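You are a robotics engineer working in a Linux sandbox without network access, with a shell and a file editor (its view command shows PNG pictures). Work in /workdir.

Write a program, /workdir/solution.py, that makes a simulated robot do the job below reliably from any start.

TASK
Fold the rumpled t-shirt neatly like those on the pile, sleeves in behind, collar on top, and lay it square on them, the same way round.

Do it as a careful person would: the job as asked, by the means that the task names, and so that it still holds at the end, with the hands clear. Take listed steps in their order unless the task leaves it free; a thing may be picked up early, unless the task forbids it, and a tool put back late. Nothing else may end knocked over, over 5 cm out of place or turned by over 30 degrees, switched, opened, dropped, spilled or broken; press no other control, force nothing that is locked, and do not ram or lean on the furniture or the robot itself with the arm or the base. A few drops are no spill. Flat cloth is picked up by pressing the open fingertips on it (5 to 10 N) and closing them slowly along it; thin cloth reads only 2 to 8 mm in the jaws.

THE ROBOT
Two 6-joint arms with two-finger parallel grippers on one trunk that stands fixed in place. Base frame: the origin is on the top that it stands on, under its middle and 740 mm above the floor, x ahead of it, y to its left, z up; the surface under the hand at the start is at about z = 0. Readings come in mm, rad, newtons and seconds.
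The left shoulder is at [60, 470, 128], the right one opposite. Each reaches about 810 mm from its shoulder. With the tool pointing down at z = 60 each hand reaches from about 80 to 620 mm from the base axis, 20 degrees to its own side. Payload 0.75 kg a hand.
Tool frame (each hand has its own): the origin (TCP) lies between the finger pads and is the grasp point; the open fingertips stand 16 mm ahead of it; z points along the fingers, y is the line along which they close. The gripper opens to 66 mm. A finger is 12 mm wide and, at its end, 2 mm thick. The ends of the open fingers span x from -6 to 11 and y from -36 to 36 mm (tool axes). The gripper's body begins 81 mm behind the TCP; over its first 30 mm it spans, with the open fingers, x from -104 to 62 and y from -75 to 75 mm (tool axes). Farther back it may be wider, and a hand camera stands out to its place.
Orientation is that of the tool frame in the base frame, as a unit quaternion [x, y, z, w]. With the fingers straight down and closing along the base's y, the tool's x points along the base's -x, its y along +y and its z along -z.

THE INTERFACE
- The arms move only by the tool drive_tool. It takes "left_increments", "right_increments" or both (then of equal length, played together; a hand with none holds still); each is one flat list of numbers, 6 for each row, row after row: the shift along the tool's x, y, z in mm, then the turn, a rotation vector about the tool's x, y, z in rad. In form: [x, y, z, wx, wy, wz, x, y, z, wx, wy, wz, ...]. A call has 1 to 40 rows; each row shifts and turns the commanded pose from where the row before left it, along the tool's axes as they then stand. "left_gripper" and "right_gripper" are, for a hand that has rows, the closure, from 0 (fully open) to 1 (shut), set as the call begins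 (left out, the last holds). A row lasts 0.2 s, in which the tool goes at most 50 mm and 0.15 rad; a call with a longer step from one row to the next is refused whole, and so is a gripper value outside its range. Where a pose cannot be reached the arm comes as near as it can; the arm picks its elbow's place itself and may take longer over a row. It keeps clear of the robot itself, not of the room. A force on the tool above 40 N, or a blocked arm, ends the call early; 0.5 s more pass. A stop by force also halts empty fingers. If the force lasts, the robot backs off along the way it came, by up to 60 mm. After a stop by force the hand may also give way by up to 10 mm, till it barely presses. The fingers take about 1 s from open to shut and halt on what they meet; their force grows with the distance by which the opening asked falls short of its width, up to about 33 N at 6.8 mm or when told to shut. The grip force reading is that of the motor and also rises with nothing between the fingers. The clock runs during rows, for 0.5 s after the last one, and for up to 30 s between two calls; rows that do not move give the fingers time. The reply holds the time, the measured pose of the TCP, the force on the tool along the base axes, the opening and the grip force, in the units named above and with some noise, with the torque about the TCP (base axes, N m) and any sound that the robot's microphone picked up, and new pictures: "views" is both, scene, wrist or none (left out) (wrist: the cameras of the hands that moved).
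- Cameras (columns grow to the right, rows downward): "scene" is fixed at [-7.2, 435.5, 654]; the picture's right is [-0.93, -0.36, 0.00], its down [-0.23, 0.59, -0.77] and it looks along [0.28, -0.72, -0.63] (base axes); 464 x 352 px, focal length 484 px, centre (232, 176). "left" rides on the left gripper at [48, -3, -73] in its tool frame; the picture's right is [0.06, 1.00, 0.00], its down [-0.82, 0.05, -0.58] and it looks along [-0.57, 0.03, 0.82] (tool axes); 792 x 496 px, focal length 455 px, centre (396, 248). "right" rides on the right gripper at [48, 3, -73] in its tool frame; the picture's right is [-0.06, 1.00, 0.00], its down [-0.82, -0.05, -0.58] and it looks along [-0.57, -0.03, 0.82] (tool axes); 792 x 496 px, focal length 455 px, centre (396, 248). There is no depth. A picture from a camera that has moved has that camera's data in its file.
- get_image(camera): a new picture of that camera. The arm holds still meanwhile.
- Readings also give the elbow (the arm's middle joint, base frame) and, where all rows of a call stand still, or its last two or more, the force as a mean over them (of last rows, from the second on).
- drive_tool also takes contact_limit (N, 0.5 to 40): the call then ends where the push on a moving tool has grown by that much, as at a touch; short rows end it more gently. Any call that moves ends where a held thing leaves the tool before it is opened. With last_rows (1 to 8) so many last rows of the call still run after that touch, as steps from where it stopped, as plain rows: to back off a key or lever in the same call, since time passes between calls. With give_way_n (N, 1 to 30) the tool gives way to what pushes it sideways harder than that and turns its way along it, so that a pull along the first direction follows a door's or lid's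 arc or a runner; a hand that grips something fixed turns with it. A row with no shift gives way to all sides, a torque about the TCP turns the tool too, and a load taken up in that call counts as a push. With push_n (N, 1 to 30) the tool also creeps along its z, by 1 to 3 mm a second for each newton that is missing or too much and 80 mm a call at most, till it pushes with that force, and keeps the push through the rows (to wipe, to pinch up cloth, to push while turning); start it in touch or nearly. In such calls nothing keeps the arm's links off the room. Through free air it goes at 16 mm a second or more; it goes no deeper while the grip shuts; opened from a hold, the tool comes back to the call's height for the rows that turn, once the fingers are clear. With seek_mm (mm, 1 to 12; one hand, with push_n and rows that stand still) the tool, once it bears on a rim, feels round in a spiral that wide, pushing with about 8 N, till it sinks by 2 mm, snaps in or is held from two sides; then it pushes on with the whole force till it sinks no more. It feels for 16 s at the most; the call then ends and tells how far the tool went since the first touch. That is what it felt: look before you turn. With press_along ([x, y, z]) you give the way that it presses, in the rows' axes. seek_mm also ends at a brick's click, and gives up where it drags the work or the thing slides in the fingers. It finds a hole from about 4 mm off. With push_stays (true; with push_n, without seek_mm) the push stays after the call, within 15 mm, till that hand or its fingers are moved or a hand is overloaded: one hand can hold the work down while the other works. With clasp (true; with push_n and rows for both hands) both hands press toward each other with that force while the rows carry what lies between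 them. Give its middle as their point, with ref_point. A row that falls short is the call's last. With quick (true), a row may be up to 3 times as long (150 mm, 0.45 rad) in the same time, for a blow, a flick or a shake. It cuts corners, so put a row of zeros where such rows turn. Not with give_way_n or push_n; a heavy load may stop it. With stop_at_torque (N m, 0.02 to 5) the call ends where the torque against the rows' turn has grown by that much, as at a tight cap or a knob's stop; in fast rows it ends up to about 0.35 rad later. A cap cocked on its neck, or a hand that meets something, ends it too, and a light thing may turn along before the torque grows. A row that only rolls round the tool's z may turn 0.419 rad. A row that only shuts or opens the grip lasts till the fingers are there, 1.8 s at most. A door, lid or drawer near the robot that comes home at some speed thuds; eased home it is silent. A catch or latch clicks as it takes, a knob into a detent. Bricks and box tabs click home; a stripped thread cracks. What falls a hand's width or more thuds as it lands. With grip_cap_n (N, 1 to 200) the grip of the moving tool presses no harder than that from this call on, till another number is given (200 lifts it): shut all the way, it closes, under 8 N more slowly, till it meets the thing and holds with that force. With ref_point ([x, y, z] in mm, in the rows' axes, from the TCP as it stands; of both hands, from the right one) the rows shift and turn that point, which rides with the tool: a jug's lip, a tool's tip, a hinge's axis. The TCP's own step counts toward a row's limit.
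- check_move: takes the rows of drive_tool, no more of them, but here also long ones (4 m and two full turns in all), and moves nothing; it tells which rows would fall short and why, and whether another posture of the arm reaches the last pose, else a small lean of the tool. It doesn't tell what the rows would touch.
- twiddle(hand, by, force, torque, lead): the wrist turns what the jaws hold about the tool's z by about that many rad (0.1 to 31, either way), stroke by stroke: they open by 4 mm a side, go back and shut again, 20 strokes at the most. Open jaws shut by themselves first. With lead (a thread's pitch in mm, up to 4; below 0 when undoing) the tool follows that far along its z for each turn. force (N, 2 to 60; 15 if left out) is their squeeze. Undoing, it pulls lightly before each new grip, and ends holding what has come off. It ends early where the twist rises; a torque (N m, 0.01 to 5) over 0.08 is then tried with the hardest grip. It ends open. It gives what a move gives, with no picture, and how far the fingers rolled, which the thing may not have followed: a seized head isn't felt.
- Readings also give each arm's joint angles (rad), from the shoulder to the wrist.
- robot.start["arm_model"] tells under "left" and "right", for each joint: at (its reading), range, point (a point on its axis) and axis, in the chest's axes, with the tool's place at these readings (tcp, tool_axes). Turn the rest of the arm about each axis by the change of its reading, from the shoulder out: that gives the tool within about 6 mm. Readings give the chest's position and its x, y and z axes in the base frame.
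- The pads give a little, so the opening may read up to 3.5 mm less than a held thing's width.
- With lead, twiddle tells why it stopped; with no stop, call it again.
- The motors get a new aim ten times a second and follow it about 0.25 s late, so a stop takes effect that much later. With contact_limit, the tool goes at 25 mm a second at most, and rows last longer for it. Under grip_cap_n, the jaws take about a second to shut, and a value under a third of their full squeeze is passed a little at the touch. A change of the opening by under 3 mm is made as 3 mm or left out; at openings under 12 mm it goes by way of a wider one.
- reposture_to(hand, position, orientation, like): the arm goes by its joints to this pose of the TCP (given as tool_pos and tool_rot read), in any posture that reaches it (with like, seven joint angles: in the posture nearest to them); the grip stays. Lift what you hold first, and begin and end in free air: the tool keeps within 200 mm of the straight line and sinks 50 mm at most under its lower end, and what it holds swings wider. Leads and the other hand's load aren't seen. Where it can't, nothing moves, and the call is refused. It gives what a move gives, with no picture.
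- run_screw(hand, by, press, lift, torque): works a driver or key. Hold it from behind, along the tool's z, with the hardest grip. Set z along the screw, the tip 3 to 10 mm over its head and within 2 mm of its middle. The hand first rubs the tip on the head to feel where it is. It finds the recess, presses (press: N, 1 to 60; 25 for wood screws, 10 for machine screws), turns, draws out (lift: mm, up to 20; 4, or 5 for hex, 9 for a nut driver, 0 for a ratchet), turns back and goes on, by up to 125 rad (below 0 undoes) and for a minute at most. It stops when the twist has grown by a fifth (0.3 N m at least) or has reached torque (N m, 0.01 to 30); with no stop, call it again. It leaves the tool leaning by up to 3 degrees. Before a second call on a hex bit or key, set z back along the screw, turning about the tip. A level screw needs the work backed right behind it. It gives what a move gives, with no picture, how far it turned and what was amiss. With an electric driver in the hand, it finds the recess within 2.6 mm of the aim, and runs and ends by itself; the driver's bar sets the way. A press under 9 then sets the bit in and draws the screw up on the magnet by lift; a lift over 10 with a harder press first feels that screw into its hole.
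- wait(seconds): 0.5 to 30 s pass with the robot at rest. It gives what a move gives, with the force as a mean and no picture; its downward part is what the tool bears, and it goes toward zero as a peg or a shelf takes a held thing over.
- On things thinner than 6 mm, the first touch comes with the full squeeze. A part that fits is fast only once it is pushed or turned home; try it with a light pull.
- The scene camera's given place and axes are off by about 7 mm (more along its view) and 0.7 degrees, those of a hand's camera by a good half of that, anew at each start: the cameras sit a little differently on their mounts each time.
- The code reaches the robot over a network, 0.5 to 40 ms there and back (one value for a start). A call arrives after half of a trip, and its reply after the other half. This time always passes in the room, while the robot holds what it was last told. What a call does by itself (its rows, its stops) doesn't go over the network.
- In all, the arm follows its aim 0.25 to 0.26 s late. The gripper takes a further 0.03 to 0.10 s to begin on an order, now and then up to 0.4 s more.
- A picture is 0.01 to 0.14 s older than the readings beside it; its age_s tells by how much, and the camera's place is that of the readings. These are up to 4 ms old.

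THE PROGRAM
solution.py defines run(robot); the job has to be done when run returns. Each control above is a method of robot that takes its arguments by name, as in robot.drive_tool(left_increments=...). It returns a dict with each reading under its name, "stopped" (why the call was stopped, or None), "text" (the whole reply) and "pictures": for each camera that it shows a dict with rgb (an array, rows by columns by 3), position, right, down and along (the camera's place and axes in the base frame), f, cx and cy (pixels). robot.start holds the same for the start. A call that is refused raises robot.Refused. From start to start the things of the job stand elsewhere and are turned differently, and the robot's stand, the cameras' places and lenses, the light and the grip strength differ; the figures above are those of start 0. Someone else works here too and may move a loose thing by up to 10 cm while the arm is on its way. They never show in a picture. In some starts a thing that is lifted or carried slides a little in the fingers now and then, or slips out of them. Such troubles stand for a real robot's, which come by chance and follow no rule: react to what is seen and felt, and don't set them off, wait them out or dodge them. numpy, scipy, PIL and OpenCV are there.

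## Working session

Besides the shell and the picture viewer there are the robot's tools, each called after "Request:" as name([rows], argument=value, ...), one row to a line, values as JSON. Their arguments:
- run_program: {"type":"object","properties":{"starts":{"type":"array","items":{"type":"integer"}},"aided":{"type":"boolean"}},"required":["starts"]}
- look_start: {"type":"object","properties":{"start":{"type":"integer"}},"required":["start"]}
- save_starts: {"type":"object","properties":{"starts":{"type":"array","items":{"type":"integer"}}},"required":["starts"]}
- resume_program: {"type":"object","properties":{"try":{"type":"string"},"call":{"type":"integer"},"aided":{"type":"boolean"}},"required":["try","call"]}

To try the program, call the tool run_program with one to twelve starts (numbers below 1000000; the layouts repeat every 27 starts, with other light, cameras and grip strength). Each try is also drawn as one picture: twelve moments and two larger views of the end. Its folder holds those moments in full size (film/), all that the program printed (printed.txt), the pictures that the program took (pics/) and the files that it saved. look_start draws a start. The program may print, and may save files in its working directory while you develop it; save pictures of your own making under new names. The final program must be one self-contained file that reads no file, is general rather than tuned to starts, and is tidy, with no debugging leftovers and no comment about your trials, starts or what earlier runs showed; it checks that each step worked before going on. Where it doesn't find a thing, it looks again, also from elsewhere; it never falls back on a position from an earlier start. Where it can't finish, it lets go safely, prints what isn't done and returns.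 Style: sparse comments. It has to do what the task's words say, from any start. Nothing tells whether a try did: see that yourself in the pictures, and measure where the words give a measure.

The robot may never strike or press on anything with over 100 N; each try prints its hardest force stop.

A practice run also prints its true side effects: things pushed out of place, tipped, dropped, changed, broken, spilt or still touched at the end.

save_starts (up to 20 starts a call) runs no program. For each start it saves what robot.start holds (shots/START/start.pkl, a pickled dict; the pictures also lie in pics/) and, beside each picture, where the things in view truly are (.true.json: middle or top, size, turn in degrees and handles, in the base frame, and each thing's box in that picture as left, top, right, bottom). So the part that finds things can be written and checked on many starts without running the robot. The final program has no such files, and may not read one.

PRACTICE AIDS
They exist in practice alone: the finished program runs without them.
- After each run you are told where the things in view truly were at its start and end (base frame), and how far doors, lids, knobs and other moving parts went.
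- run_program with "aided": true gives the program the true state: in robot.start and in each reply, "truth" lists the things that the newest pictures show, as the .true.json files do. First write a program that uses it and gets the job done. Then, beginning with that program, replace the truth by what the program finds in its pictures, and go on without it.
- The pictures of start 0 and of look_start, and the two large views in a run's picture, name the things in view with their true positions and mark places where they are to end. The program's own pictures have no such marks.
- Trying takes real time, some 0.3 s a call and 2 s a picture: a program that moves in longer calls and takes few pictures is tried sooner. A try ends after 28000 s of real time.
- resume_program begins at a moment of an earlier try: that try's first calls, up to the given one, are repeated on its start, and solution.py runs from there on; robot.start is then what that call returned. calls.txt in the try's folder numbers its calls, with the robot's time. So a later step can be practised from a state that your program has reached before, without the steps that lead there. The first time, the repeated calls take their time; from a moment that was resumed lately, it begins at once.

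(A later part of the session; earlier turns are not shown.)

```bash
cd /workdir && cat src/hands.py && cat src/debug.py
```

```text
def between(steps, spacing):
    """The steps, each a mark for every hand, with more put in so that no hand goes farther than the spacing."""
    out = steps[:1]
    for a, b in zip(steps, steps[1:]):
        n = 1 + int(max(np.linalg.norm((b[arm] - a[arm]) * (1, 1, 1, 120, 120, 120)) for arm in a) / spacing)
        out += [{arm: a[arm] + (b[arm] - a[arm]) * k / n for arm in a} for k in range(1, n + 1)]
    return out


class Hands(Rig):
    """Looking, pinching, carrying and letting go."""

    def __init__(self, robot):
        super().__init__(robot)
        self.arms = (self.left, self.right)
        self.wall, self.pile, self.views, self.mask, self.print = None, None, [], None, None
        self.holding = set()

    def other(self, arm):
        return self.right if arm is self.left else self.left

    def travel(self, goals, **options):
        """Takes empty hands to poses in free air, by way of places farther apart if they would meet."""
        def drawn_back(arm, pose):
            away = max(0.0, min(120.0, np.linalg.norm(pose[0][:2] - arm.shoulder[:2]) - 330))
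            return pose[0] + at(-away * ray(arm.bearing(pose[0])), 20), pose[1]

        def route(arm, leave, arrive):
            here = (arm.p, arm.R)
            if arm not in goals:
                return [here, here]
            stops = [here] + [drawn_back(arm, here)] * leave + [drawn_back(arm, goals[arm])] * arrive + [goals[arm]]
            return [pose for a, b in zip(stops, stops[1:]) for pose in arm.swing(a, b)]

        best = -10.0, None
        for leave, arrive in ((0, 0), (0, 1), (1, 0), (1, 1)):
            paths = {arm: route(arm, leave, arrive) for arm in self.arms}
            even = [resample(way, np.linspace(0, len(way) - 1, 25)) for way in paths.values()]
            gaps = [gap(dict(zip(paths, poses))) for poses in zip(*even)]
            best = max(best, (min(gaps), paths), key=lambda option: option[0])
            if min(gaps) > min(30, gaps[0] - 3, gaps[-1] - 3):
                break
        if best[1] is None:
            raise Trouble("the hands are in each other's way")
        log('gap', best[0], leave, arrive) if best[0] < 12 else None
        return self.move({arm: best[1][arm] for arm in goals}, step=80, turn=0.25, quick=True, **options)

    def overhead(self, arm, xy, height=520.0, back=40.0):
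        """A pose from which the hand's camera, rolled to the top, looks down on xy."""
        bearing = -arm.side * min(-arm.side * arm.bearing(xy), arm.SWING - 0.04)
        reach = np.linalg.norm(xy - arm.shoulder[:2])
        for back, roll in itertools.product(np.arange(back, 500.0, 20.0), (2.92, 2.8)):
            lean = 0.6 + math.atan2(back - 40, height + 90)
            pose = (at(arm.shoulder[:2] + (reach - back) * ray(bearing), height),
                    tool_axes(bearing + roll * arm.side, lean, bearing))
            if arm.reaches(*pose):
                return pose
        return self.parked(arm)

    def upright(self, arm, xy, z):
        return pose_of(settle({arm: mark(xy, z, arm.bearing(xy))})[0][arm])

    def parked(self, arm):
        bearing = -0.1 * arm.side
        return at(arm.shoulder[:2] + 330 * ray(bearing), 400), tool_axes(bearing + 2.92 * arm.side, 0.6, bearing)

    def shoot(self, goals):
        self.travel(goals, rest=2, grip=0.0, views="wrist")
        self.views = [View(self.last["pictures"][arm.name], arm) for arm in goals]
        return self.views

    def survey(self):
        """Looks over the table with both hands and sets the cameras right by the marks on it."""
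        views = [View(self.robot.start["pictures"]["scene"])]
        self.travel({arm: self.parked(arm) for arm in self.arms})
        for left, right in (((400, 330, 500), (250, -30, 520)), ((330, 170, 520), (300, -230, 520)),
                            ((250, -20, 520), (420, -380, 480))):
            views += self.shoot({arm: self.overhead(arm, np.array(spot[:2]), spot[2])
                                 for arm, spot in zip(self.arms, (left, right))})
        self.travel({arm: self.overhead(arm, np.array([380, 300 * arm.side]), 400) for arm in self.arms})
        for left, right in (((300, 260, 265), (330, -60, 185)), ((330, 80, 185), (300, -260, 265))):
            views += self.shoot({arm: self.upright(arm, spot[:2], spot[2]) for arm, spot in zip(self.arms, (left, right))})
        for arm in self.arms:
            own = [view for view in views if view.arm is arm]
            arm.view, arm.fingers = own[-1], find_fingers(own)
            arm.blind = grown(np.pad(arm.fingers[1:-1, 1:-1], 1, constant_values=True), 12)
        for view in views:
            view.sort()
        calibrate(views, self.arms)
        self.wall = self.left.wall = self.right.wall = find_wall(views)
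        self.note_pile(find_pile(views, self.wall))
        self.views = views

    def note_pile(self, pile):
        self.pile = self.left.pile = self.right.pile = pile

    def sight(self, arm, pose, points):
        """The hand's camera at the pose, and how steeply it would look on each point: 0 if not at all."""
        view = copy.copy(arm.view)
        view.q = arm.joints(*pose) - arm.error[:6]
        view.aim(arm.error)
        column, row = np.clip(view.pixels(points), 0, np.array(arm.blind.shape[::-1]) - 1).astype(int).T
        rays = view.place - points
        return view.place, rays[:, 2] / np.linalg.norm(rays, axis=1) * ~arm.blind[row, column]

    def look(self, area):
        """Takes a picture by each hand, from the poses that show the area best."""
        points = np.array([at(area.place(a * area.length, b * area.width), area.top)
                           for a, b in itertools.product(np.linspace(-0.5, 0.5, 5), repeat=2)])
        options = []
        for arm in self.arms:
            poses = [self.overhead(arm, area.centre + shift, height, back) for shift in itertools.product((-90, 0, 90), repeat=2)
                     for height, back in ((500, 40), (500, 140), (500, 240), (400, 40))]
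            options.append([(pose, arm.balls(*pose), *self.sight(arm, pose, points)) for pose in poses])

        def worth(pair):
            steep = [own[3] * ~hides(other[1], own[2], points) for own, other in (pair, pair[::-1])]
            room = gap({arm: option[0] for arm, option in zip(self.arms, pair)})
            best, second = np.max(steep, axis=0), np.min(steep, axis=0)
            return best.mean() + 0.3 * second.mean() + 2 * (best > 0).mean() + min(room - 60, 0) / 50

        best = max(itertools.product(*options), key=worth)
        log('look', worth(best), *[np.round(option[2]) for option in best], [''.join(' LRB'[int(l > 0) + 2 * int(r > 0)] for l, r in zip(best[0][3][i:i + 5], best[1][3][i:i + 5])) for i in range(0, 25, 5)])
        return self.shoot({arm: option[0] for arm, option in zip(self.arms, best)})

    def shirt(self, z=4.0):
        """Where the last pictures show the shirt on the table."""
        cloth, table, vivid = (np.zeros(SHAPE, bool) for _ in range(3))
        corners = self.pile.corners(10)
        for view in self.views:
            shadow = view.ground(view.pixels([at(c, self.pile.top) for c in corners]), z)
            hidden = filled(cv2.convexHull(np.vstack([shadow, corners]).astype(np.float32))[:, 0])
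            cloth |= view.plan(view.cloth, z) & ~hidden
            vivid |= view.plan(view.print, z) & ~hidden
            table |= view.plan(view.table, z)
        mask = grown(grown((cloth | vivid) & ~table & (GRID[..., 0] < self.wall - 8), 2), -2)
        parts = blobs(grown(grown(ndimage.binary_fill_holes(mask), -2), 2), 2000)
        if not parts:
            return None
        self.mask = parts[0]
        self.print = grown(grown(self.mask, 40), -40) & ~grown(cloth, 1)
        self.print = next((part for part in blobs(grown(grown(self.print, -3), 4), 300) if (part & vivid).sum() > 200), None)
        if self.print is not None:
            self.mask = ndimage.binary_fill_holes(self.mask | self.print & hull_of(self.mask))
        return self.mask

    def plan(self, ways):
        """Steps that the arms can follow. A way starts with its pinch, whose yaw is the heading of the ridge it raises."""
        steps = between([dict(zip(ways, marks)) for marks in zip(*ways.values())], 110)

        def turned(step, rolls):
            return {arm: step[arm] + (0, 0, 0, roll, 0, 0) for arm, roll in zip(ways, rolls)}

        def rolls_of(arm):
            ridge, bearing = ways[arm][0][3], arm.bearing(ways[arm][0])
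            return [0.0] if arm in self.holding else [bearing - ridge + wrap(ridge + k - bearing) for k in (0, math.pi)]

        options, trouble = [], None
        for rolls in itertools.product(*map(rolls_of, ways)):
            try:
                first = settle(turned(steps[0], rolls), level=True)
                options.append((first[2] + settle(turned(steps[-1], rolls))[2], rolls, first))
            except Trouble as error:
                trouble = error
        for _, rolls, first in sorted(options, key=lambda option: option[0]):
            try:
                path = [first]
                for step in steps[1:]:
                    path.append(settle(turned(step, rolls), path[-1][1]))
                return [step[0] for step in path]
            except Trouble as error:
                trouble = error
        raise trouble

    def nearest(self, steps):
        """The first of the steps that the hands can reach, with their fingers either way round."""
        for step in steps:
            try:
                settle({arm: m + (0, 0, 0, wrap(2 * (m[3] - arm.bearing(m))) / 2 + arm.bearing(m) - m[3], 0, 0) for arm, m in step.items()})
                return step
            except Trouble as error:
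                trouble = error
        raise trouble

    def pinch(self, marks, opening=36.0, force=6.0):
        """Presses the open fingertips on the cloth and closes them along it. True if every hand holds some."""
        above = settle({arm: m + (0, 0, 70, 0, 0, 0) for arm, m in marks.items()})[0]
        arms = [arm for arm in marks if arm not in self.holding]
        self.travel({arm: pose_of(above[arm]) for arm in arms}, grip=1 - opening / 66)
        self.holding |= set(arms)
        for inset in (0, 8):
            poses = {arm: pose_of(marks[arm] + np.r_[inset * inward(self.mask, marks[arm][:2]), 0, 0, 0, 0]) for arm in arms}
            self.move({arm: [(p - 8 * R[:, 2], R)] for arm, (p, R) in poses.items()}, step=35)
            for rows in (5, 2, 3, 3):
                heights = [arm.pos[2] for arm in arms]
                self.hold(arms, rows, push_n=force)
                if rows < 5 and all(z - arm.pos[2] < 1.5 for z, arm in zip(heights, arms)):
                    break
            self.hold(arms, 2, push_n=force, grip=1.0)
            arms = [arm for arm in arms if arm.width < 0.6]
            if not arms or inset:
                break
            log('missed', [arm.name for arm in arms])
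            self.move({arm: [(arm.p - 35 * arm.R[:, 2], arm.R)] for arm in arms}, step=35)
            self.hold(arms, 1, grip=1 - opening / 66)
        return self.holds()

    def holds(self):
        return all(arm.width > 0.6 for arm in self.holding)

    def carry(self, steps, step=45.0, **options):
        """Follows the steps from where the hands are, past any that fall short. True if they still hold the cloth."""
        fine = between([{arm: arm.mark() for arm in steps[0]}] + list(steps), 35)[1:]
        while fine:
            paths = {arm: [pose_of(marks[arm]) for marks in fine] for arm in steps[0]}
            if self.move(paths, step=step, turn=0.14, **options):
                break
            if self.last["stopped"]:
                return False
            apart = sum(np.linalg.norm([p - arm.pos for p, _ in way], axis=1) for arm, way in paths.items())
            fine = fine[np.argmin(apart) + 2:]
        return self.holds()

    def release(self, opening=28.0):
        arms, self.holding = list(self.holding), set()
        self.hold(arms, 1, grip=1 - opening / 66)
        steps = [settle({arm: arm.mark() + np.r_[up * UP - back * arm.R[:, 2], 0, 0, 0] for arm in arms})[0]
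                 for up, back in ((12, 20), (70, 45))]
        self.carry(steps)

    def set_down(self):
        """Lowers whatever the hands still hold on to the table and lets go."""
        loaded = [arm for arm in self.holding if arm.width > 0.6 and arm.p[2] > 90]
        if len(loaded) == 1:
            arm = loaded[0]
            self.holding = {arm}
            self.travel({self.other(arm): self.parked(self.other(arm))}, grip=0.0)
        if loaded:
            marks = {arm: arm.mark() for arm in loaded}
            middle = np.mean([m[:2] for m in marks.values()], axis=0)
            goal = np.array([350.0, 280.0 if loaded == [self.left] else 120.0])
            ways = {arm: [m, mark(m[:2] + (goal - middle) / 2, m[2], m[3]), mark(m[:2] + goal - middle, 40, m[3])]
                    for arm, m in marks.items()}
            self.carry(self.plan(ways)[1:])
        self.release()

    def handle(self, ways, opening=36.0, step=45.0, loose=28.0):
        """Pinches, carries and lets go. True if the cloth was held all the way."""
        steps = self.plan(ways)
        if self.pinch(steps[0], opening) and self.carry(steps[1:], step):
            self.release(loose)
            return True
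        self.set_down()
        return False


import time as _time, traceback as _tb
_log = []; _now = [0.0]; _V = [0]; _chosen = {}
def log(*a):
    line = f'[{_now[0]:.0f}] ' + ' '.join(str(round(float(x), 2)) if isinstance(x, (float, np.floating)) else str(x) for x in a)
    open('log.txt', 'a').write(line + '\n')
def VARY(name, options):
    if name not in _chosen:
        k = _V[0]
        for n in _chosen.values(): k //= n[1]
        _chosen[name] = (options[k % len(options)], len(options)); log('VARY', name, _chosen[name][0])
    return _chosen[name][0]
class TimeUp(BaseException): pass
class Logged:
    CAP = 300
    def __init__(self, robot):
        self.r = robot; self.start = robot.start; self.Refused = robot.Refused; self.n = 0; self.truth = robot.start.get('truth')
    def __getattr__(self, name):
        f = getattr(self.r, name)
        def g(**kw):
            if _now[0] > self.CAP: raise TimeUp()
            r = f(**kw); self.n += 1; _now[0] = r.get('t', _now[0])
            extra = {k[:12]: v for k, v in r.items() if 'reach' in k or 'sound' in k or 'heard' in k}
            if name == 'drive_tool':
                s = ''
                for h in ('left', 'right'):
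                    if h + '_increments' in kw:
                        n = len(kw[h + '_increments']) // 6
                        s += f" {h[0].upper()}{np.round(r[h + '_tool_pos']).astype(int).tolist()} w{r[h + '_gripper_width']} Fz{r[h + '_force'][2]}"
                log(f"{'!!' if r['stopped'] or extra else '  '}#{self.n} n{n}{s}", r['stopped'] or '', extra or '')
            for t in r.get('truth') or []:
                if 'own_corners' in t: log('    truth', [[int(v) for v in c] for c in t['own_corners']], 'neck', t['neck'], 'open', t['lies_open'], 'top', t['top_z'], {k: v for k, v in t.items() if k not in ('name', 'centre', 'top_z', 'own_corners', 'lies_open', 'neck', 'box')} or '')
            return r
        return g
_later = []
def dump(*a, **kw):
    _later.append((a, kw))
def _dump(k0, name, views, mask=None, pts=(), polys=(), z=4.0):
    acc = np.zeros(SHAPE + (3,), np.float32); w = np.zeros(SHAPE, np.float32)
    for v in views:
        ok = np.ones(v.rgb.shape[:2], bool) if not v.arm or v.arm.fingers is None else ~v.arm.fingers
        k = v.plan(ok, z) * (0.02 + 0.98 * v.plan(v.cloth | v.table | v.print, z)) * (1 if v.arm else 0.05)
        k = k / (1 + (np.linalg.norm(GRID - v.place[:2], axis=2) / 150) ** 4)
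        acc += v.plan(v.rgb, z) * k[..., None]; w += k
    im = np.ascontiguousarray((acc / (w[..., None] + 1e-9))[..., ::-1].astype(np.uint8))
    c = lambda p: tuple(int(round(x)) for x in ((np.asarray(p)[:2] - ORIGIN) / CELL)[::-1])
    if mask is not None: im[grown(mask, 1) & ~mask] = (0, 255, 0)
    for poly in polys: cv2.polylines(im, [np.array([c(p) for p in poly])], True, (255, 255, 255), 1)
    for p in pts: cv2.circle(im, c(p), 2, (255, 0, 0), -1)
    for x in range(0, 700, 100):
        for y in range(-500, 700, 100): cv2.circle(im, c((x, y)), 1, (255, 255, 255) if x and y else (0, 255, 255), -1)
    cv2.imwrite(f'd{k0:02d}_{name}.png', im[::-1, ::-1])
    if mask is not None: cv2.imwrite(f'm{k0:02d}_{name}.png', mask.astype(np.uint8) * 255)
def flush():
    for k, (a, kw) in enumerate(_later): _dump(k, *a, **kw)
def layout(robot):
    key = {0: [336, 113, 230, 314, -164, 268], 1: [272, 318, 353, 395, -470, 204], 2: [323, 266, 279, 352, -46, 228], 3: [375, 335, 231, 289, -20, 229], 4: [329, 259, 230, 288, -38, 274], 5: [342, 96, 229, 265, -119, 285], 6: [287, 427, 261, 396, -469, 204], 7: [327, 385, 293, 396, -470, 204], 8: [362, 331, 232, 290, -16, 228], 9: [333, 122, 229, 310, -171, 230], 10: [305, 327, 298, 289, -21, 229], 11: [343, 87, 229, 315, -161, 230], 12: [382, 284, 231, 350, -54, 228], 13: [300, 292, 323, 351, -46, 228], 14: [262, 327, 349, 396, -469, 205], 15: [360, 381, 302, 396, -470, 204], 16: [272, 228, 309, 290, -16, 228], 17: [396, 383, 282, 288, -26, 229], 18: [291, 301, 339, 290, -9, 228], 19: [292, 443, 312, 396, -470, 204], 20: [345, 83, 229, 313, -166, 230], 21: [290, 302, 334, 350, -58, 228], 22: [296, 340, 308, 396, -470, 205], 23: [299, 293, 314, 287, -46, 273], 24: [337, 315, 282, 290, -5, 228], 25: [321, 373, 337, 396, -470, 205], 26: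 [340, 100, 229, 323, -145, 230]}
    p = np.r_[robot.start['left_tool_pos'], robot.start['right_tool_pos']]
    return min(key, key=lambda k: np.linalg.norm(p - key[k]))
import pickle as _pk
_states = {}
_take = Rig.play
def _play(self, *a, **kw):
    r = _take(self, *a, **kw)
    _states[self.robot.n] = {arm.name: (arm.p, arm.R, arm.closure) for arm in self.arms}
    return r
Rig.play = _play
def save(job):
    _pk.dump(dict(states=_states, arms={arm.name: (arm.error, None if arm.fingers is None else np.packbits(arm.fingers)) for arm in job.arms}, wall=job.wall, pile=job.pile and vars(job.pile),
                  start={k: job.robot.start[k] for k in ('arm_model', 'chest position')}, V=_V[0]), open('state.pkl', 'wb'))
def run(robot):
    _V[0] = layout(robot); log('layout', _V[0])
    job = Job(Logged(robot))
    try: job.run()
    except BaseException as e: log('ENDED', _tb.format_exc()); print('ended', type(e).__name__, e)
    finally: save(job); flush()
```

```bash
cd /workdir && cat src/job.py
```

```text
class Job(Hands):
    def find(self, area=None):
        area = area or Slab((self.wall - 250, 220.0), QUARTER, 520, 460, 4.0)
        self.look(area)
        mask = self.shirt(area.top)
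        if mask is None:
            raise Trouble("the shirt is not to be seen")
        return mask

    def clear_of_pile(self, near, far):
        """The least y at which the table is free between two values of x."""
        edge = along_edges(self.pile.corners(15), 20)
        return max([-200.0, *edge[(edge[:, 0] > near) & (edge[:, 0] < far), 1]])

    def draw_out(self, mask, tip=None):
        """Lifts the shirt by a tip and trails it out; its far tip is then a corner, and both are laid down taut."""
        left, right = self.arms
        middle = GRID[mask].mean(0)
        if tip is None:
            xy, ridge = tip_toward(mask, lambda e: np.linalg.norm(e - middle, axis=1) + 0.2 * (e - middle) @ ray(-0.7), 20)
        else:
            xy, ridge = tip_toward(mask, lambda e: -np.linalg.norm(e - tip, axis=1), 20)
        dump('tip', self.views, mask, [xy], [self.pile.corners()])
        turn = wrap(1.2 - ridge)
        steps = self.plan({left: [mark(place, z, ridge + share * turn) for place, z, share in (
            (xy, 0, 0), (xy, 190, 0), ((320, 100), 570, 0.3), ((255, 10), 545, 0.5), ((262, 30), 490, 0.6),
            ((365, 290), 240, 1), ((460, 535), 35, 1))]})
        self.travel({right: self.overhead(right, np.array([350.0, -300.0]), 480)})
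        if not (self.pinch(steps[0]) and self.carry(steps[1:])):
            return self.set_down()
        for inset in (18, 26):
            self.shoot({right: self.overhead(right, np.array([310, 180]))})
            mask, held = self.shirt(), left.mark()
            xy, ridge = tip_toward(mask, lambda e: np.linalg.norm(e - held[:2], axis=1), inset)
            span, turn = min(np.linalg.norm(xy - held[:2]) + 7 + inset, 490), wrap(-QUARTER - ridge)
            dump('laid', self.views, mask, [xy, held]); log('span', span)
            ways = {left: [held], right: [mark(xy, 0, ridge)]}
            for x, y, z, slew in ((320, 200, 185, -0.2), (270, 150, 385, -0.25), (240, 160, 295, -0.3), (360, 190, 155, -0.15), (470, 210, 12, 0)):
                half = ray(QUARTER + slew) * span / 2
                ways[left].append(mark((x, y) + half, z, held[3] + 0.3 + slew))
                ways[right].append(mark((x, y) - half, z, ridge + turn + slew))
            steps = self.plan(ways)
            if self.pinch(steps[0]):
                return self.release() if self.carry(steps[1:]) else self.set_down()
            self.holding = {right}
            self.release()
            self.holding = {left}
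        self.set_down()

    def lay_flat(self, grips, across, span, seam, way, lean=0.0):
        """Hangs the shirt from a point at its top and one at its hem, and draws it down on the table, collar to the left.

        The grips lie so far across from the shirt's middle line; way is the sense along x in which it is drawn."""
        turn = wrap(QUARTER - seam)
        centre = min(410.0, self.wall - across[0] - 35) if way > 0 else self.wall - 305
        y = max(15.0, self.clear_of_pile(centre - 160, centre + 160) + 30)
        drop = across[0] + 245
        ways = {arm: [mark(xy, 0, seam), mark(xy, 120, seam)] for arm, xy in zip(self.arms, grips)}
        for x, z, share in ((-60, drop + 10, 0.5), (max(-272, 85 - centre) if way > 0 else -272, drop, -0.5), (-175, drop - 85, 0.2),
                            (across[0] - 35, 32, 0.8), (across[0], 7, 1)):
            lead = share * (across[0] - across[1])
            back = (-way * lean * (z < 40), 0)
            ways[self.left].append(mark((centre + way * x, y + math.sqrt(span ** 2 - lead ** 2)), z, seam + turn, back))
            ways[self.right].append(mark((centre + way * (x - lead), y), z, seam + turn, back))
        log('lay flat', across, span, turn, way)
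        return self.handle(ways)

    def hang_by_cuff(self, side):
        """Lays the shirt out on its back by a cuff and the hem's corner below it."""
        hem, cuff, seam, out = side
        grips = cuff - 14 * out - 13 * seam, hem - 13 * out + 15 * seam
        dump('side', self.views, None, grips)
        span = np.clip(np.linalg.norm(grips[0] - grips[1]) + 12, 290, 305)
        return self.lay_flat(grips, (221, 142), span, heading(seam), np.sign(out @ normal(seam)) * (-1 if self.print is None else 1))

    def hang_by_shoulder(self, shirt, side):
        """Lays the shirt out smooth on its back by a shoulder and the hem's corner below it."""
        out = side * normal(shirt.axis)
        grips = (shirt.on_edge(side * SHOULDER, side * COLLAR, 12) - 22 * shirt.axis - 4 * out,
                 shirt.on_edge(side * HEM, -side * HEM, 22) + 16 * shirt.axis)
        dump('shoulder', self.views, None, grips, [shirt.corners])
        return self.lay_flat(grips, (120, 133), 358, heading(shirt.axis), side * (-1 if self.print is None else 1))

    def spread(self, mask):
        """Gets the shirt to lie flat on its back; returns it and a side that lies true."""
        for _ in range(10):
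            shirt = Shirt(mask)
            worst = {side: shirt.strain[[COLLAR, -COLLAR, side * SHOULDER, side * HEM]].max() for side in (1, -1)}
            log('shirt', *np.round([shirt.cover, shirt.misfit, shirt.length, shirt.width(HEM), heading(shirt.axis), worst[1], worst[-1]], 2), self.print is not None, shirt.has_sleeve(1), shirt.has_sleeve(-1))
            dump('look', self.views, mask, [], [shirt.corners] if shirt.cover > 0.7 else [])
            open_ = shirt.cover > 0.78 and shirt.misfit < 14 and shirt.strain[[COLLAR, -COLLAR, HEM, -HEM]].mean() < 45
            true = worst[1] < (22 if shirt.has_sleeve(-1) else 35) and shirt.has_sleeve(1)
            if shirt.cover > 0.93 and true and shirt.misfit < 4 and shirt.length > 412 and self.print is not None and shirt.axis[1] > 0.8:
                return shirt
            sides = find_sides(mask) if shirt.cover > 0.45 else []
            doubt = {k: shirt.strain[k * HEM] + 0.5 * shirt.strain[k * SHOULDER] - 60 * shirt.has_sleeve(k) + 12 * k * (self.print is not None) for k in (1, -1)}
            moves = [(self.hang_by_shoulder, shirt, side) for side in sorted(doubt, key=doubt.get) if open_]
            moves += [(self.hang_by_cuff, side) for side in sorted(sides, key=lambda side: side[3][0])]
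            for move, *arguments in moves:
                try:
                    move(*arguments)
                    break
                except Trouble as error:
                    log('no side hold', error)
            else:
                self.draw_out(mask, sides[0][1] if sides else None)
            mask = self.find()
        raise Trouble("the shirt does not lie flat")

    def fold_first(self, shirt):
        """Lifts the shirt along the far side's fold, so that this side drops behind, and lays it down on its front."""
        upper, lower = self.pile.width / 2 + 9, self.pile.width / 2 - 3
        shoulder = shirt.on_edge(COLLAR, SHOULDER, (upper - HALF[-1, 0]) * 1.17) - 22 * shirt.axis
        hem = shirt.on_edge(HEM, -HEM, HALF[0, 0] - lower) + 16 * shirt.axis
        dump('line', self.views, shirt.mask, [shoulder, hem], [shirt.corners]); log('line', np.linalg.norm(shoulder - hem))
        return self.lay_flat((shoulder, hem), (upper, lower), 376, heading(shoulder - hem), -1, 0.6)

    def fold_second(self, mask):
        """Lays the other side over the back, by its cuff and its hem's corner."""
        edge, axis = outline(mask), ray(QUARTER)
        for _ in range(2):
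            along, across = GRID[mask] @ axis, GRID[mask] @ normal(axis)
            rows = np.array([(a, across[np.abs(along - a) < 5].min()) for a in np.linspace(along.min() + 40, along.max() - 70, 12)])
            slope, crease = np.polyfit(*rows.T, 1)
            crooked = np.abs(rows[:, 1] - slope * rows[:, 0] - crease).max()
            out, axis = normal(axis), unit(axis + slope * normal(axis))
        cuff = edge[np.argmax(edge @ (out + 0.35 * axis))] - 11 * out - 17 * axis
        hem = edge[np.argmax(edge @ (out - axis))] - 12 * out + 15 * axis
        ways = {}
        for arm, xy, width, end in ((self.left, cuff, self.pile.width - 6, 36), (self.right, hem, self.pile.width - 8, 27)):
            flap = xy @ out - (crease + slope * xy @ axis) - width
            log('flap', arm.name, flap, 'crooked', crooked)
            ways[arm] = [mark(xy - (flap - 16) * (1 - math.cos(s)) * out, 0.68 * flap * math.sin(s) + end * math.sqrt(s / math.pi), heading(axis), 0.75 * s / math.pi * out)
                         for s in np.linspace(0, math.pi, 7)]
        dump('half', self.views, mask, [cuff, hem, ways[self.left][-1], ways[self.right][-1]])
        return self.handle(ways, 32, 24)

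    def find_strip(self, mask, axis):
        """The rectangle of a shirt whose sides are folded in."""
        points = GRID[mask]
        for _ in range(3):
            along, across = points @ axis, points @ normal(axis)
            rows = np.array([(a, row.min(), row.max()) for a in np.linspace(along.min() + 30, along.max() - 55, 14)
                             for row in [across[np.abs(along - a) < 5]]])
            turned, axis = axis, unit(axis + np.polyfit(rows[:, 0], rows[:, 1:].mean(1), 1)[0] * normal(axis))
        middle, width = np.median(rows[:, 1:].mean(1)), np.median(rows[:, 2] - rows[:, 1]) + CELL
        start = np.median([along[np.abs(across - middle - c) < 5].min() for c in np.linspace(-0.3, 0.3, 7) * width])
        end = np.percentile(along, 99.8)
        log('rows', np.round(rows[:, 2] - rows[:, 1]).astype(int).tolist())
        return Slab(turned * (start + end) / 2 + normal(turned) * middle, heading(turned), end - start, width)

    def strip_place(self):
        """Where both hands can reach both ends of the shirt once its sides are folded in."""
        strip = Slab((min(335.0, self.wall - 250), 100.0), 2.85, LENGTH, self.pile.width)
        while self.pile.outside(along_edges(strip.corners(), 12)).min() < 40:
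            strip.centre[1] += 5
        return strip

    def turn_strip(self, mask, strip, place):
        """Slides the strip round by its two ends."""
        local = strip.local(GRID[mask])
        spine = local[np.abs(local[:, 1]) < 7, 0]
        ways = {}
        for arm, along, pull in ((self.left, spine.max() - 15, -4), (self.right, spine.min() + 15, 4)):
            ways[arm] = [mark(strip.place(along), 0, strip.yaw + QUARTER)]
            for share, z in ((0, 22), (0.25, 24), (0.5, 24), (0.75, 24), (1, 22), (1, 10)):
                slab = Slab(strip.centre + share * (place.centre - strip.centre), strip.yaw + share * wrap(place.yaw - strip.yaw), 0, 0)
                ways[arm].append(mark(slab.place(along + pull), z, slab.yaw + QUARTER))
        dump('strip', self.views, mask, [way[0] for way in ways.values()], [strip.corners()], z=10.0); log('strip', strip.length, strip.width, strip.yaw, strip.centre)
        return self.handle(ways, 36, 30)

    def edges(self, mask, slab, along, inset):
        """How far to the left of the slab's middle line each hand takes the edge on its own side."""
        local = slab.local(GRID[mask])
        row = local[np.abs(local[:, 0] - along) < 10, 1]
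        sides = np.percentile(row, 99.5) - inset, np.percentile(row, 0.5) + inset
        return dict(zip(self.arms, sides if math.cos(slab.yaw) > 0 else sides[::-1]))

    def fold_across(self, mask, strip):
        """Takes the shoulders by both edges and turns them over on to the hem."""
        top, bottom = strip.length / 2, -strip.length / 2
        start, end, ways = top - 55, bottom + 27, {}
        sides = self.edges(mask, strip, start, 12)
        for arm, across in sides.items():
            inwards = arm.side * ray(strip.yaw + QUARTER)
            ways[arm] = [mark(strip.place(start, across), 6, strip.yaw, 0.2 * inwards)]
            for share in np.linspace(0, 1, 10)[1:]:
                s = share * math.pi
                ways[arm].append(mark(strip.place(start + (end - start) * (1 - math.cos(s)) / 2, across - share * np.mean(list(sides.values()))) - 3 * inwards,
                                      0.4 * (start - end) * math.sin(s) + 12 + 26 * share, strip.yaw + arm.side * s, 0.75 * inwards))
        dump('turned', self.views, mask, [way[k] for way in ways.values() for k in (0, -1)], [strip.corners()], z=10.0); log('strip', strip.length, strip.width, strip.yaw, strip.centre)
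        steps = self.plan(ways)
        log('steps', *[np.round(np.r_[s[self.left], s[self.right]], 2).tolist() for s in (steps[0], steps[len(steps) // 2], steps[-1])])
        half = len(steps) * 2 // 3
        ok = self.pinch(steps[0], 42, 10) and self.carry(steps[1:half], 30, views='scene') and self.carry(steps[half:], 25)
        self.release(32) if ok else self.set_down()

    def stack(self, mask, packet, under, hem):
        """Takes the packet by both edges at the shoulders, all layers together, and lays it on the pile."""
        pile = self.pile
        slant, inset = VARY('slant', (0.1, 0.22)), VARY('inset', (12, 20))
        along = min(packet.length / 2 - 55, packet.local(hem)[0] - 28)
        outer, lower = self.edges(mask, packet, along, 0), self.edges(under, packet, along, 0)
        sides = {arm: arm.side * (min(arm.side * outer[arm], arm.side * lower[arm]) - inset) for arm in self.arms}
        high = pile.top + 175

        def held(slab, along, z, lean=0.7, pull=3.0):
            return {arm: mark(slab.place(along, sides[arm] + arm.side * pull), z, slab.yaw, -arm.side * lean * ray(slab.yaw + QUARTER))
                    for arm in self.arms}

        first = self.nearest([held(pile, short - packet.length / 2, high) for short in range(24, 100, 12)])
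        last = self.nearest([held(pile, along - short, pile.top + 32) for short in range(0, 60, 8)])
        start, end = (pile.local(step[self.left][:2])[0] for step in (first, last))
        midway = Slab((packet.centre + pile.centre) / 2, (packet.yaw + pile.yaw) / 2, 0, 0)
        path = [held(packet, along, 8, slant, 0), held(packet, along - 3, 50, 0.5), held(packet, along - 20, 100), held(packet, along - 80, high),
                held(midway, 0, high), first, held(pile, start + 15, pile.top + 125), held(pile, end - 22, pile.top + 72), held(pile, end + 3, pile.top + 50), last]
        dump('packet', self.views, mask, list(path[0].values()), [packet.corners(), outline(under)], z=20.0)
        log('packet', packet.length, packet.width, packet.yaw, 'along', along, 'outer', *outer.values(), 'lower', *lower.values()); log('lay from', start, 'to', end)
        steps = self.plan({arm: [step[arm] for step in path] for arm in self.arms})
        log('steps', *[np.round(np.r_[s[self.left], s[self.right]], 2).tolist() for s in (steps[0], steps[-5], steps[-1])])
        lift = min(i for i, step in enumerate(steps) if step[self.left][2] > 99) + 1
        over = max(i for i, step in enumerate(steps) if step[self.left][2] > high - 1) + 1
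        ok = (self.pinch(steps[0], 2 * inset + 26, 10) and self.carry(steps[1:lift], 25, views='both') and self.carry(steps[lift:over], 35, views='scene')
              and self.carry(steps[over:], 22, views='scene'))
        self.release(40) if ok else self.set_down()
        return ok

    def run(self):
        self.survey()
        self.fold_first(self.spread(self.shirt()))
        self.fold_second(self.find())
        mask, place = self.find(Slab((self.wall - 290, 210.0), QUARTER, 500, 300, 10.0)), self.strip_place()
        self.turn_strip(mask, self.find_strip(mask, ray(QUARTER)), place)
        under = self.find(Slab(place.centre, place.yaw, 490, 260, 10.0))
        strip = self.find_strip(under, ray(place.yaw))
        self.fold_across(under, strip)
        mask = self.find(Slab(strip.place(-120), strip.yaw, 280, 260, 20.0))
        self.stack(mask, self.find_strip(mask, -ray(strip.yaw)), under, strip.place(-strip.length / 2))
        self.look(Slab(self.pile.centre, self.pile.yaw, 300, 260, self.pile.top + 20))
        dump('done', self.views, None, [], [self.pile.corners()], z=self.pile.top + 18)
        log('pile', self.pile.centre, self.pile.yaw, self.pile.length, self.pile.width, self.pile.top)
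        self.travel({arm: self.parked(arm) for arm in self.arms})
```

```bash
cd /workdir && cat mk.sh && ls tools exp && cat tools/fake.py tools/dry.py && cat tools/mkres.py
```

```text
#!/bin/bash
cd /workdir; if [ $# = 0 ]; then set -- src/motion.py src/vision.py src/shape.py src/hands.py src/job.py src/debug.py; fi
cat "$@" > solution.py; python3 -m py_compile solution.py
exp:
common.py
e1.py
e2.py
e3.py
e4.py
e5.py
k1.py
k2.py
k3.py
p2.py
s1.py
sync1.py
sync2.py
sync3.py
sync4.py

tools:
cal0.py
cal1.py
cal2.py
cal3.py
dry.py
fake.py
fit_base.py
fit_base2.py
fit_hand.py
fit_self.py
heap.py
lg.sh
mkres.py
pp.py
resid.py
scan_strip.py
sheet.py
sheet2.py
shorts.py
show.py
t_cal.py
t_pile.py
t_print.py
t_shape.py
t_sides.py
tl2.py
tloc.py
top.py
vw.py
"""Kinematic stand-in for the robot: checks row limits and joint ranges; pictures are canned."""
import pickle,sys,numpy as np
from scipy.spatial.transform import Rotation as Rot
class Fake:
    class Refused(Exception): pass
    def __init__(s,ns,start=7):
        s.start=pickle.load(open(f'/workdir/shots/{start}/start.pkl','rb')); s.ns=ns
        s.arms={h:ns['Arm'](h,s.start) for h in('left','right')}; s.t=0; s.w={'left':66,'right':66}; s.bad=0; s.mingap=999
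    def drive_tool(s,**kw):
        k=3 if kw.get('quick') else 1; r=dict(s.start); r['pictures']={}
        rows={h:np.array(kw.get(h+'_increments',[])).reshape(-1,6) for h in s.arms}; n=max(len(x) for x in rows.values()); assert 0<n<=40
        for i in range(n):
            for h,a in s.arms.items():
                if not len(rows[h]): continue
                row=rows[h][i]; assert np.linalg.norm(row[:3])<=50*k and np.linalg.norm(row[3:])<=.15*k,(h,row)
                q0=a.joints(a.p,a.R); a.p=a.p+a.R@row[:3]; a.R=a.R@Rot.from_rotvec(row[3:]).as_matrix(); q=a.joints(a.p,a.R); st=a.strain(a.p,a.R)
                if st.max()>.09 or np.abs(q-q0).max()>.65 or a.p[2]<5:
                    s.bad+=1; print('BAD',round(s.t),h,a.p.round(),q.round(2),(q-q0).round(2),np.argmax(st),st.max().round(2))
            g=s.ns['gap']({a:(a.p,a.R) for a in s.arms.values()}); s.mingap=min(s.mingap,g)
            if g<3: s.bad+=1; print('GAP',round(s.t),round(g))
        for h,a in s.arms.items():
            if h+'_gripper' in kw: s.w[h]=max(5,66*(1-kw[h+'_gripper']))
            r[h+'_tool_pos']=a.p.tolist(); r[h+'_tool_rot']=Rot.from_matrix(a.R).as_quat().tolist(); r[h+'_gripper_width']=s.w[h]
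            r['pictures'][h]=dict(s.start['pictures'][h])
        s.t+=n*.2+.5; r['t']=round(s.t,1); r['stopped']=None
        return r
"""dry.py [layouts]: kinematic run on canned masks for the piles of the given layouts"""
import sys,os,json,glob,time,pickle; sys.path.insert(0,'/workdir/tools'); os.chdir('/tmp')
import numpy as np, cv2
from fake import Fake
ns={}; exec(open('/workdir/solution.py').read(),ns)
Slab=ns['Slab']; poly=lambda p: ns['filled'](np.array(p,float)); M=lambda n: cv2.imread(f'/workdir/runs/011_start7/{n}.png',0)>0
flat=[(340+x,y) for x,y in ns['PATTERNS'][0]]
J=ns['Job']; ns['dump']=lambda *a,**k:None; ns['Logged'].CAP=1e3
verbose='-v' in sys.argv
ns['log']=lambda *a: print(*[round(float(x),2) if isinstance(x,float) else x for x in a]) if verbose or a[0] in('ENDED','no side hold') else last.append(a)
st=pickle.load(open('/workdir/runs/022_start7/state.pkl','rb'))
for V in [int(v) for v in sys.argv[1:] if v!='-v'] or range(23):
    last=[]; wall=(600,586,644)[V%3]
    t=json.load(open(sorted(glob.glob(f'/workdir/shots/{V}/pics/*scene.true.json'))[0])); t=t['things']
    p=max([x for x in t if 'folded' in x['name']],key=lambda x:x['centre'][2]); yaw=np.radians([v for k,v in p.items() if 'turn' in k or 'yaw' in k][0]+90)
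    rough=[(x+(10 if y>300 else 0)*(1 if V%2 else -1),y-(30 if y>300 else 0)) for x,y in flat]; one=[(wall-290+x,y) for x,y in ns['PATTERNS'][1]]
    laid=poly([(460,535),(420,330),(330,60),(290,100),(300,300)]); x0=wall-300
    masks=[M('m00_heap'),laid,M('m02_diag'),poly(rough),poly(one),poly([(x0+max(x,-88),y) for x,y in ns['PATTERNS'][0]]),poly([(x0+np.clip(x,-90,90),y) for x,y in ns['PATTERNS'][0]]),'strip','packet']
    def shirt(s,z=4):
        m=masks.pop(0); s.print=1 if len(masks) in (4,5) else None
        if isinstance(m,str):
            q=s.strip_place(); q.width=176; m=poly(q.corners() if m=='strip' else Slab(q.place(-130),q.yaw,218,195).corners())
        s.mask=m; return m
    def survey(s):
        s.wall=s.left.wall=s.right.wall=wall; s.note_pile(Slab(p['centre'][:2],yaw,229,189,42))
        for arm in s.arms:
            arm.view=ns['View'](f.start['pictures'][arm.name],arm); arm.fingers=np.unpackbits(st['arms'][arm.name][1]).reshape(496,792)>0
            arm.blind=ns['grown'](np.pad(arm.fingers[1:-1,1:-1],1,constant_values=True),12)
    J.survey=survey; J.shirt=shirt
    ns['_chosen'].clear(); f=Fake(ns,V); t0=time.time(); ns['run'](f)
    print(V,np.round(p['centre'][:2]),round(yaw,2),'bad',f.bad,'t',round(f.t),'gap',round(f.mingap),'cpu',round(time.time()-t0,1),[(round(a[1]),round(a[3])) for a in last if a[0]=='lay from'],[round(a[1],2) for a in last if a[0]=='look'][2:])
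"""mkres.py STAGEFILE try:call ... : solution.py that goes on from those moments"""
import sys,pickle,base64,zlib,re,subprocess,numpy as np
S={}
for a in sys.argv[2:]:
    t,c=a.split(':'); c=int(c); st=pickle.load(open(f'/workdir/runs/{t}/state.pkl','rb'))
    line=[l for l in open(f'/workdir/runs/{t}/calls.txt') if l.split()[0]==str(c)][0]
    st['states']=st['states'].get(c); st['t']=float(line.split()[1]); st['n']=c; st['name']=t
    S[a]=st
def plain(o):
    if isinstance(o,np.ndarray): return ('arr',str(o.dtype),o.shape,o.tobytes())
    if isinstance(o,np.generic): return o.item()
    if isinstance(o,dict): return {k:plain(v) for k,v in o.items()}
    if isinstance(o,(list,tuple)): return [plain(v) for v in o]
    return o
blob=base64.b64encode(zlib.compress(pickle.dumps(plain(S)))).decode()
open('/tmp/res.py','w').write(f'''
import base64 as _b64, zlib as _z
def _un(o):
    if isinstance(o, tuple): return np.frombuffer(o[3], o[1]).reshape(o[2]).copy()
    if isinstance(o, dict): return {{k: _un(v) for k, v in o.items()}}
    if isinstance(o, list): return [_un(v) for v in o]
    return o
_S = _un(_pk.loads(_z.decompress(_b64.b64decode("{blob}"))))
def run(robot):
    k, st = min(enumerate(_S.values()), key=lambda e: abs(e[1]['t'] - robot.start['t']) + np.linalg.norm(e[1]['states']['left'][0] - robot.start['left_tool_pos']) / 200)
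    lg = Logged(robot); lg.start = dict(robot.start, **st['start']); lg.n = st['n']; _now[0] = st['t']; lg.CAP = st['t'] + 200
    _V[0] = k; log('resumed', st['name'], st['n'], k)
    job = Job(lg); job.wall = job.left.wall = job.right.wall = st['wall']; job.note_pile(Slab(**st['pile']))
    for arm in job.arms:
        arm.error, f = st['arms'][arm.name]; arm.fingers = np.unpackbits(f)[:496 * 792].reshape(496, 792) > 0
        arm.read(robot.start); arm.p, arm.R, arm.closure = st['states'][arm.name]
    try: stage(job, k)
    except BaseException as e: log('ENDED', _tb.format_exc()); print('ended', type(e).__name__, e)
    finally: save(job); flush()
''')
subprocess.run(['/workdir/mk.sh']+[f'src/{n}.py' for n in ('motion','vision','shape','hands','job','debug')]+[sys.argv[1],'/tmp/res.py'])
```

```bash
cd /workdir && cat tools/lg.sh tools/sheet2.py tools/tl2.py tools/pp.py; ls runs | tail -60; nproc; free -g
```

```text
#!/bin/bash
# lg.sh RUN starts... : the log without plain moves
r=$1; shift
for s in "$@"; do echo "== $s"; grep -v -e '\]   #' -e 'truth' -e '^  ' -e '^$' -e '\] steps' -e '\] first' -e '\] layout' -e 'Traceback' /workdir/runs/${r}_start$s/log.txt | sed -e 's/; the commanded pose is now the measured one//' -e 's/(the readings are from after the stop)//' | cut -c1-${W:-190}; done
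"""sheet2.py RUN pattern[,pattern] starts|all [x0 x1 y0 y1 scale ncols]: cropped plan dumps"""
import sys,re; sys.path.insert(0,'/workdir/tools')
from vw import *
runs=sorted(glob.glob(f'/workdir/runs/{sys.argv[1]}_*'),key=lambda r:int(r.split('start')[-1]))
if sys.argv[3]!='all': runs=[r for r in runs if r.split('start')[-1] in sys.argv[3].split(',')]
x0,x1,y0,y1,sc,n=[float(v) for v in sys.argv[4:10]] if len(sys.argv)>4 else (70,640,-80,490,1.1,6)
ims=[]
for r in runs:
  for pat in sys.argv[2].split(','):
    sl=slice(None)
    if '@' in pat: pat,s=pat.split('@'); sl=slice(*[int(x) if x else None for x in s.split(':')])
    for f in sorted(glob.glob(f'{r}/d*{pat}*.png'))[sl]:
        im=cv2.imread(f); k=im.shape[0]/345
        im=im[int((648-x1)/2*k):int((648-x0)/2*k),int((658-y1)/2*k):int((658-y0)/2*k)]
        ims.append(lab(cv2.resize(im,None,fx=sc/k,fy=sc/k,interpolation=cv2.INTER_CUBIC if sc>k else cv2.INTER_AREA),r.split('start')[-1]+' '+os.path.basename(f)[1:-4]))
cv2.imwrite('/workdir/view/a.png',tile(ims,int(n))); print(len(ims))
"""true corners relative to the neck, in the frame of the strip/packet/pile, at the strip, packet and pile log lines"""
import sys,re,numpy as np
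for s in sys.argv[2:]:
    last=None; print('==',s)
    for l in open(f'/workdir/runs/{sys.argv[1]}_start{s}/log.txt'):
        if 'truth' in l: last=l
        m=re.match(r'\[\d+\] (strip|packet) (\S+) (\S+) (\S+)',l); k=re.match(r'\[\d+\] (pile) \[(.*?)\] (\S+) (\S+) (\S+)',l)
        if not(m or k): continue
        yaw=float(m[4] if m else k[3]); own=np.array(eval(re.search(r'truth (\[\[.*?\]\])',last)[1])); neck=np.array(eval(re.search(r'neck (\[.*?\])',last)[1]))
        cs=np.array(eval(re.search(r"'corners': (\[\[.*?\]\])",last)[1])); R=np.array([[np.cos(yaw),-np.sin(yaw)],[np.sin(yaw),np.cos(yaw)]])
        f=lambda P:' '.join('(%d,%d,%d)'%(*((p[:2]-neck[:2])@R),p[2]) for p in P)
        extra='neck in pile (%d,%d)'%tuple((neck[:2]-np.array(k[2].split(),float))@R) if k else ''
        print((m or k)[1],m and '%.0fx%.0f'%(float(m[2]),float(m[3])) or '','own',f(own),'| outline',f(cs),'top',re.search(r'top (\S+)',last)[1],extra)
"""pp.py out scale ncols files...: tile pictures"""
import sys; sys.path.insert(0,'/workdir/tools')
from vw import *
sc=float(sys.argv[1]); n=int(sys.argv[2]); ims=[]
for f in sys.argv[3:]:
    crop=None
    if '@' in f: f,c=f.split('@'); crop=[int(v) for v in c.split(',')]
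    im=cv2.imread(f)
    if crop: im=im[crop[1]:crop[3],crop[0]:crop[2]]
    ims.append(lab(cv2.resize(im,None,fx=sc,fy=sc,interpolation=cv2.INTER_CUBIC if sc>1 else cv2.INTER_AREA),f.split('start')[-1].replace('/pics/',' ')[:-4]))
h=max(i.shape[0] for i in ims); w=max(i.shape[1] for i in ims)
ims=[cv2.copyMakeBorder(i,0,h-i.shape[0],0,w-i.shape[1],cv2.BORDER_CONSTANT) for i in ims]
cv2.imwrite('/workdir/view/b.png',tile(ims,n))
016_start4
016_start6
016_start7
016_start9
017_start0
017_start1
017_start10
017_start11
017_start2
017_start3
017_start4
017_start5
017_start6
017_start7
017_start8
017_start9
018_start7
018_start9
019_start0
019_start1
019_start10
019_start11
019_start2
019_start3
019_start4
019_start5
019_start6
019_start7
019_start8
019_start9
020_start0
021_start1
022_start0
022_start1
022_start10
022_start11
022_start2
022_start3
022_start4
022_start5
022_start6
022_start7
022_start8
022_start9
023_start12
023_start13
023_start14
023_start15
023_start16
023_start17
023_start18
023_start19
023_start20
023_start21
023_start22
023_start23
024_start1
025_start1
026_start1
027_start1
2
               total        used        free      shared  buff/cache   available
Mem:               3           0           3           0           0           3
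Swap:              0           0           0
```

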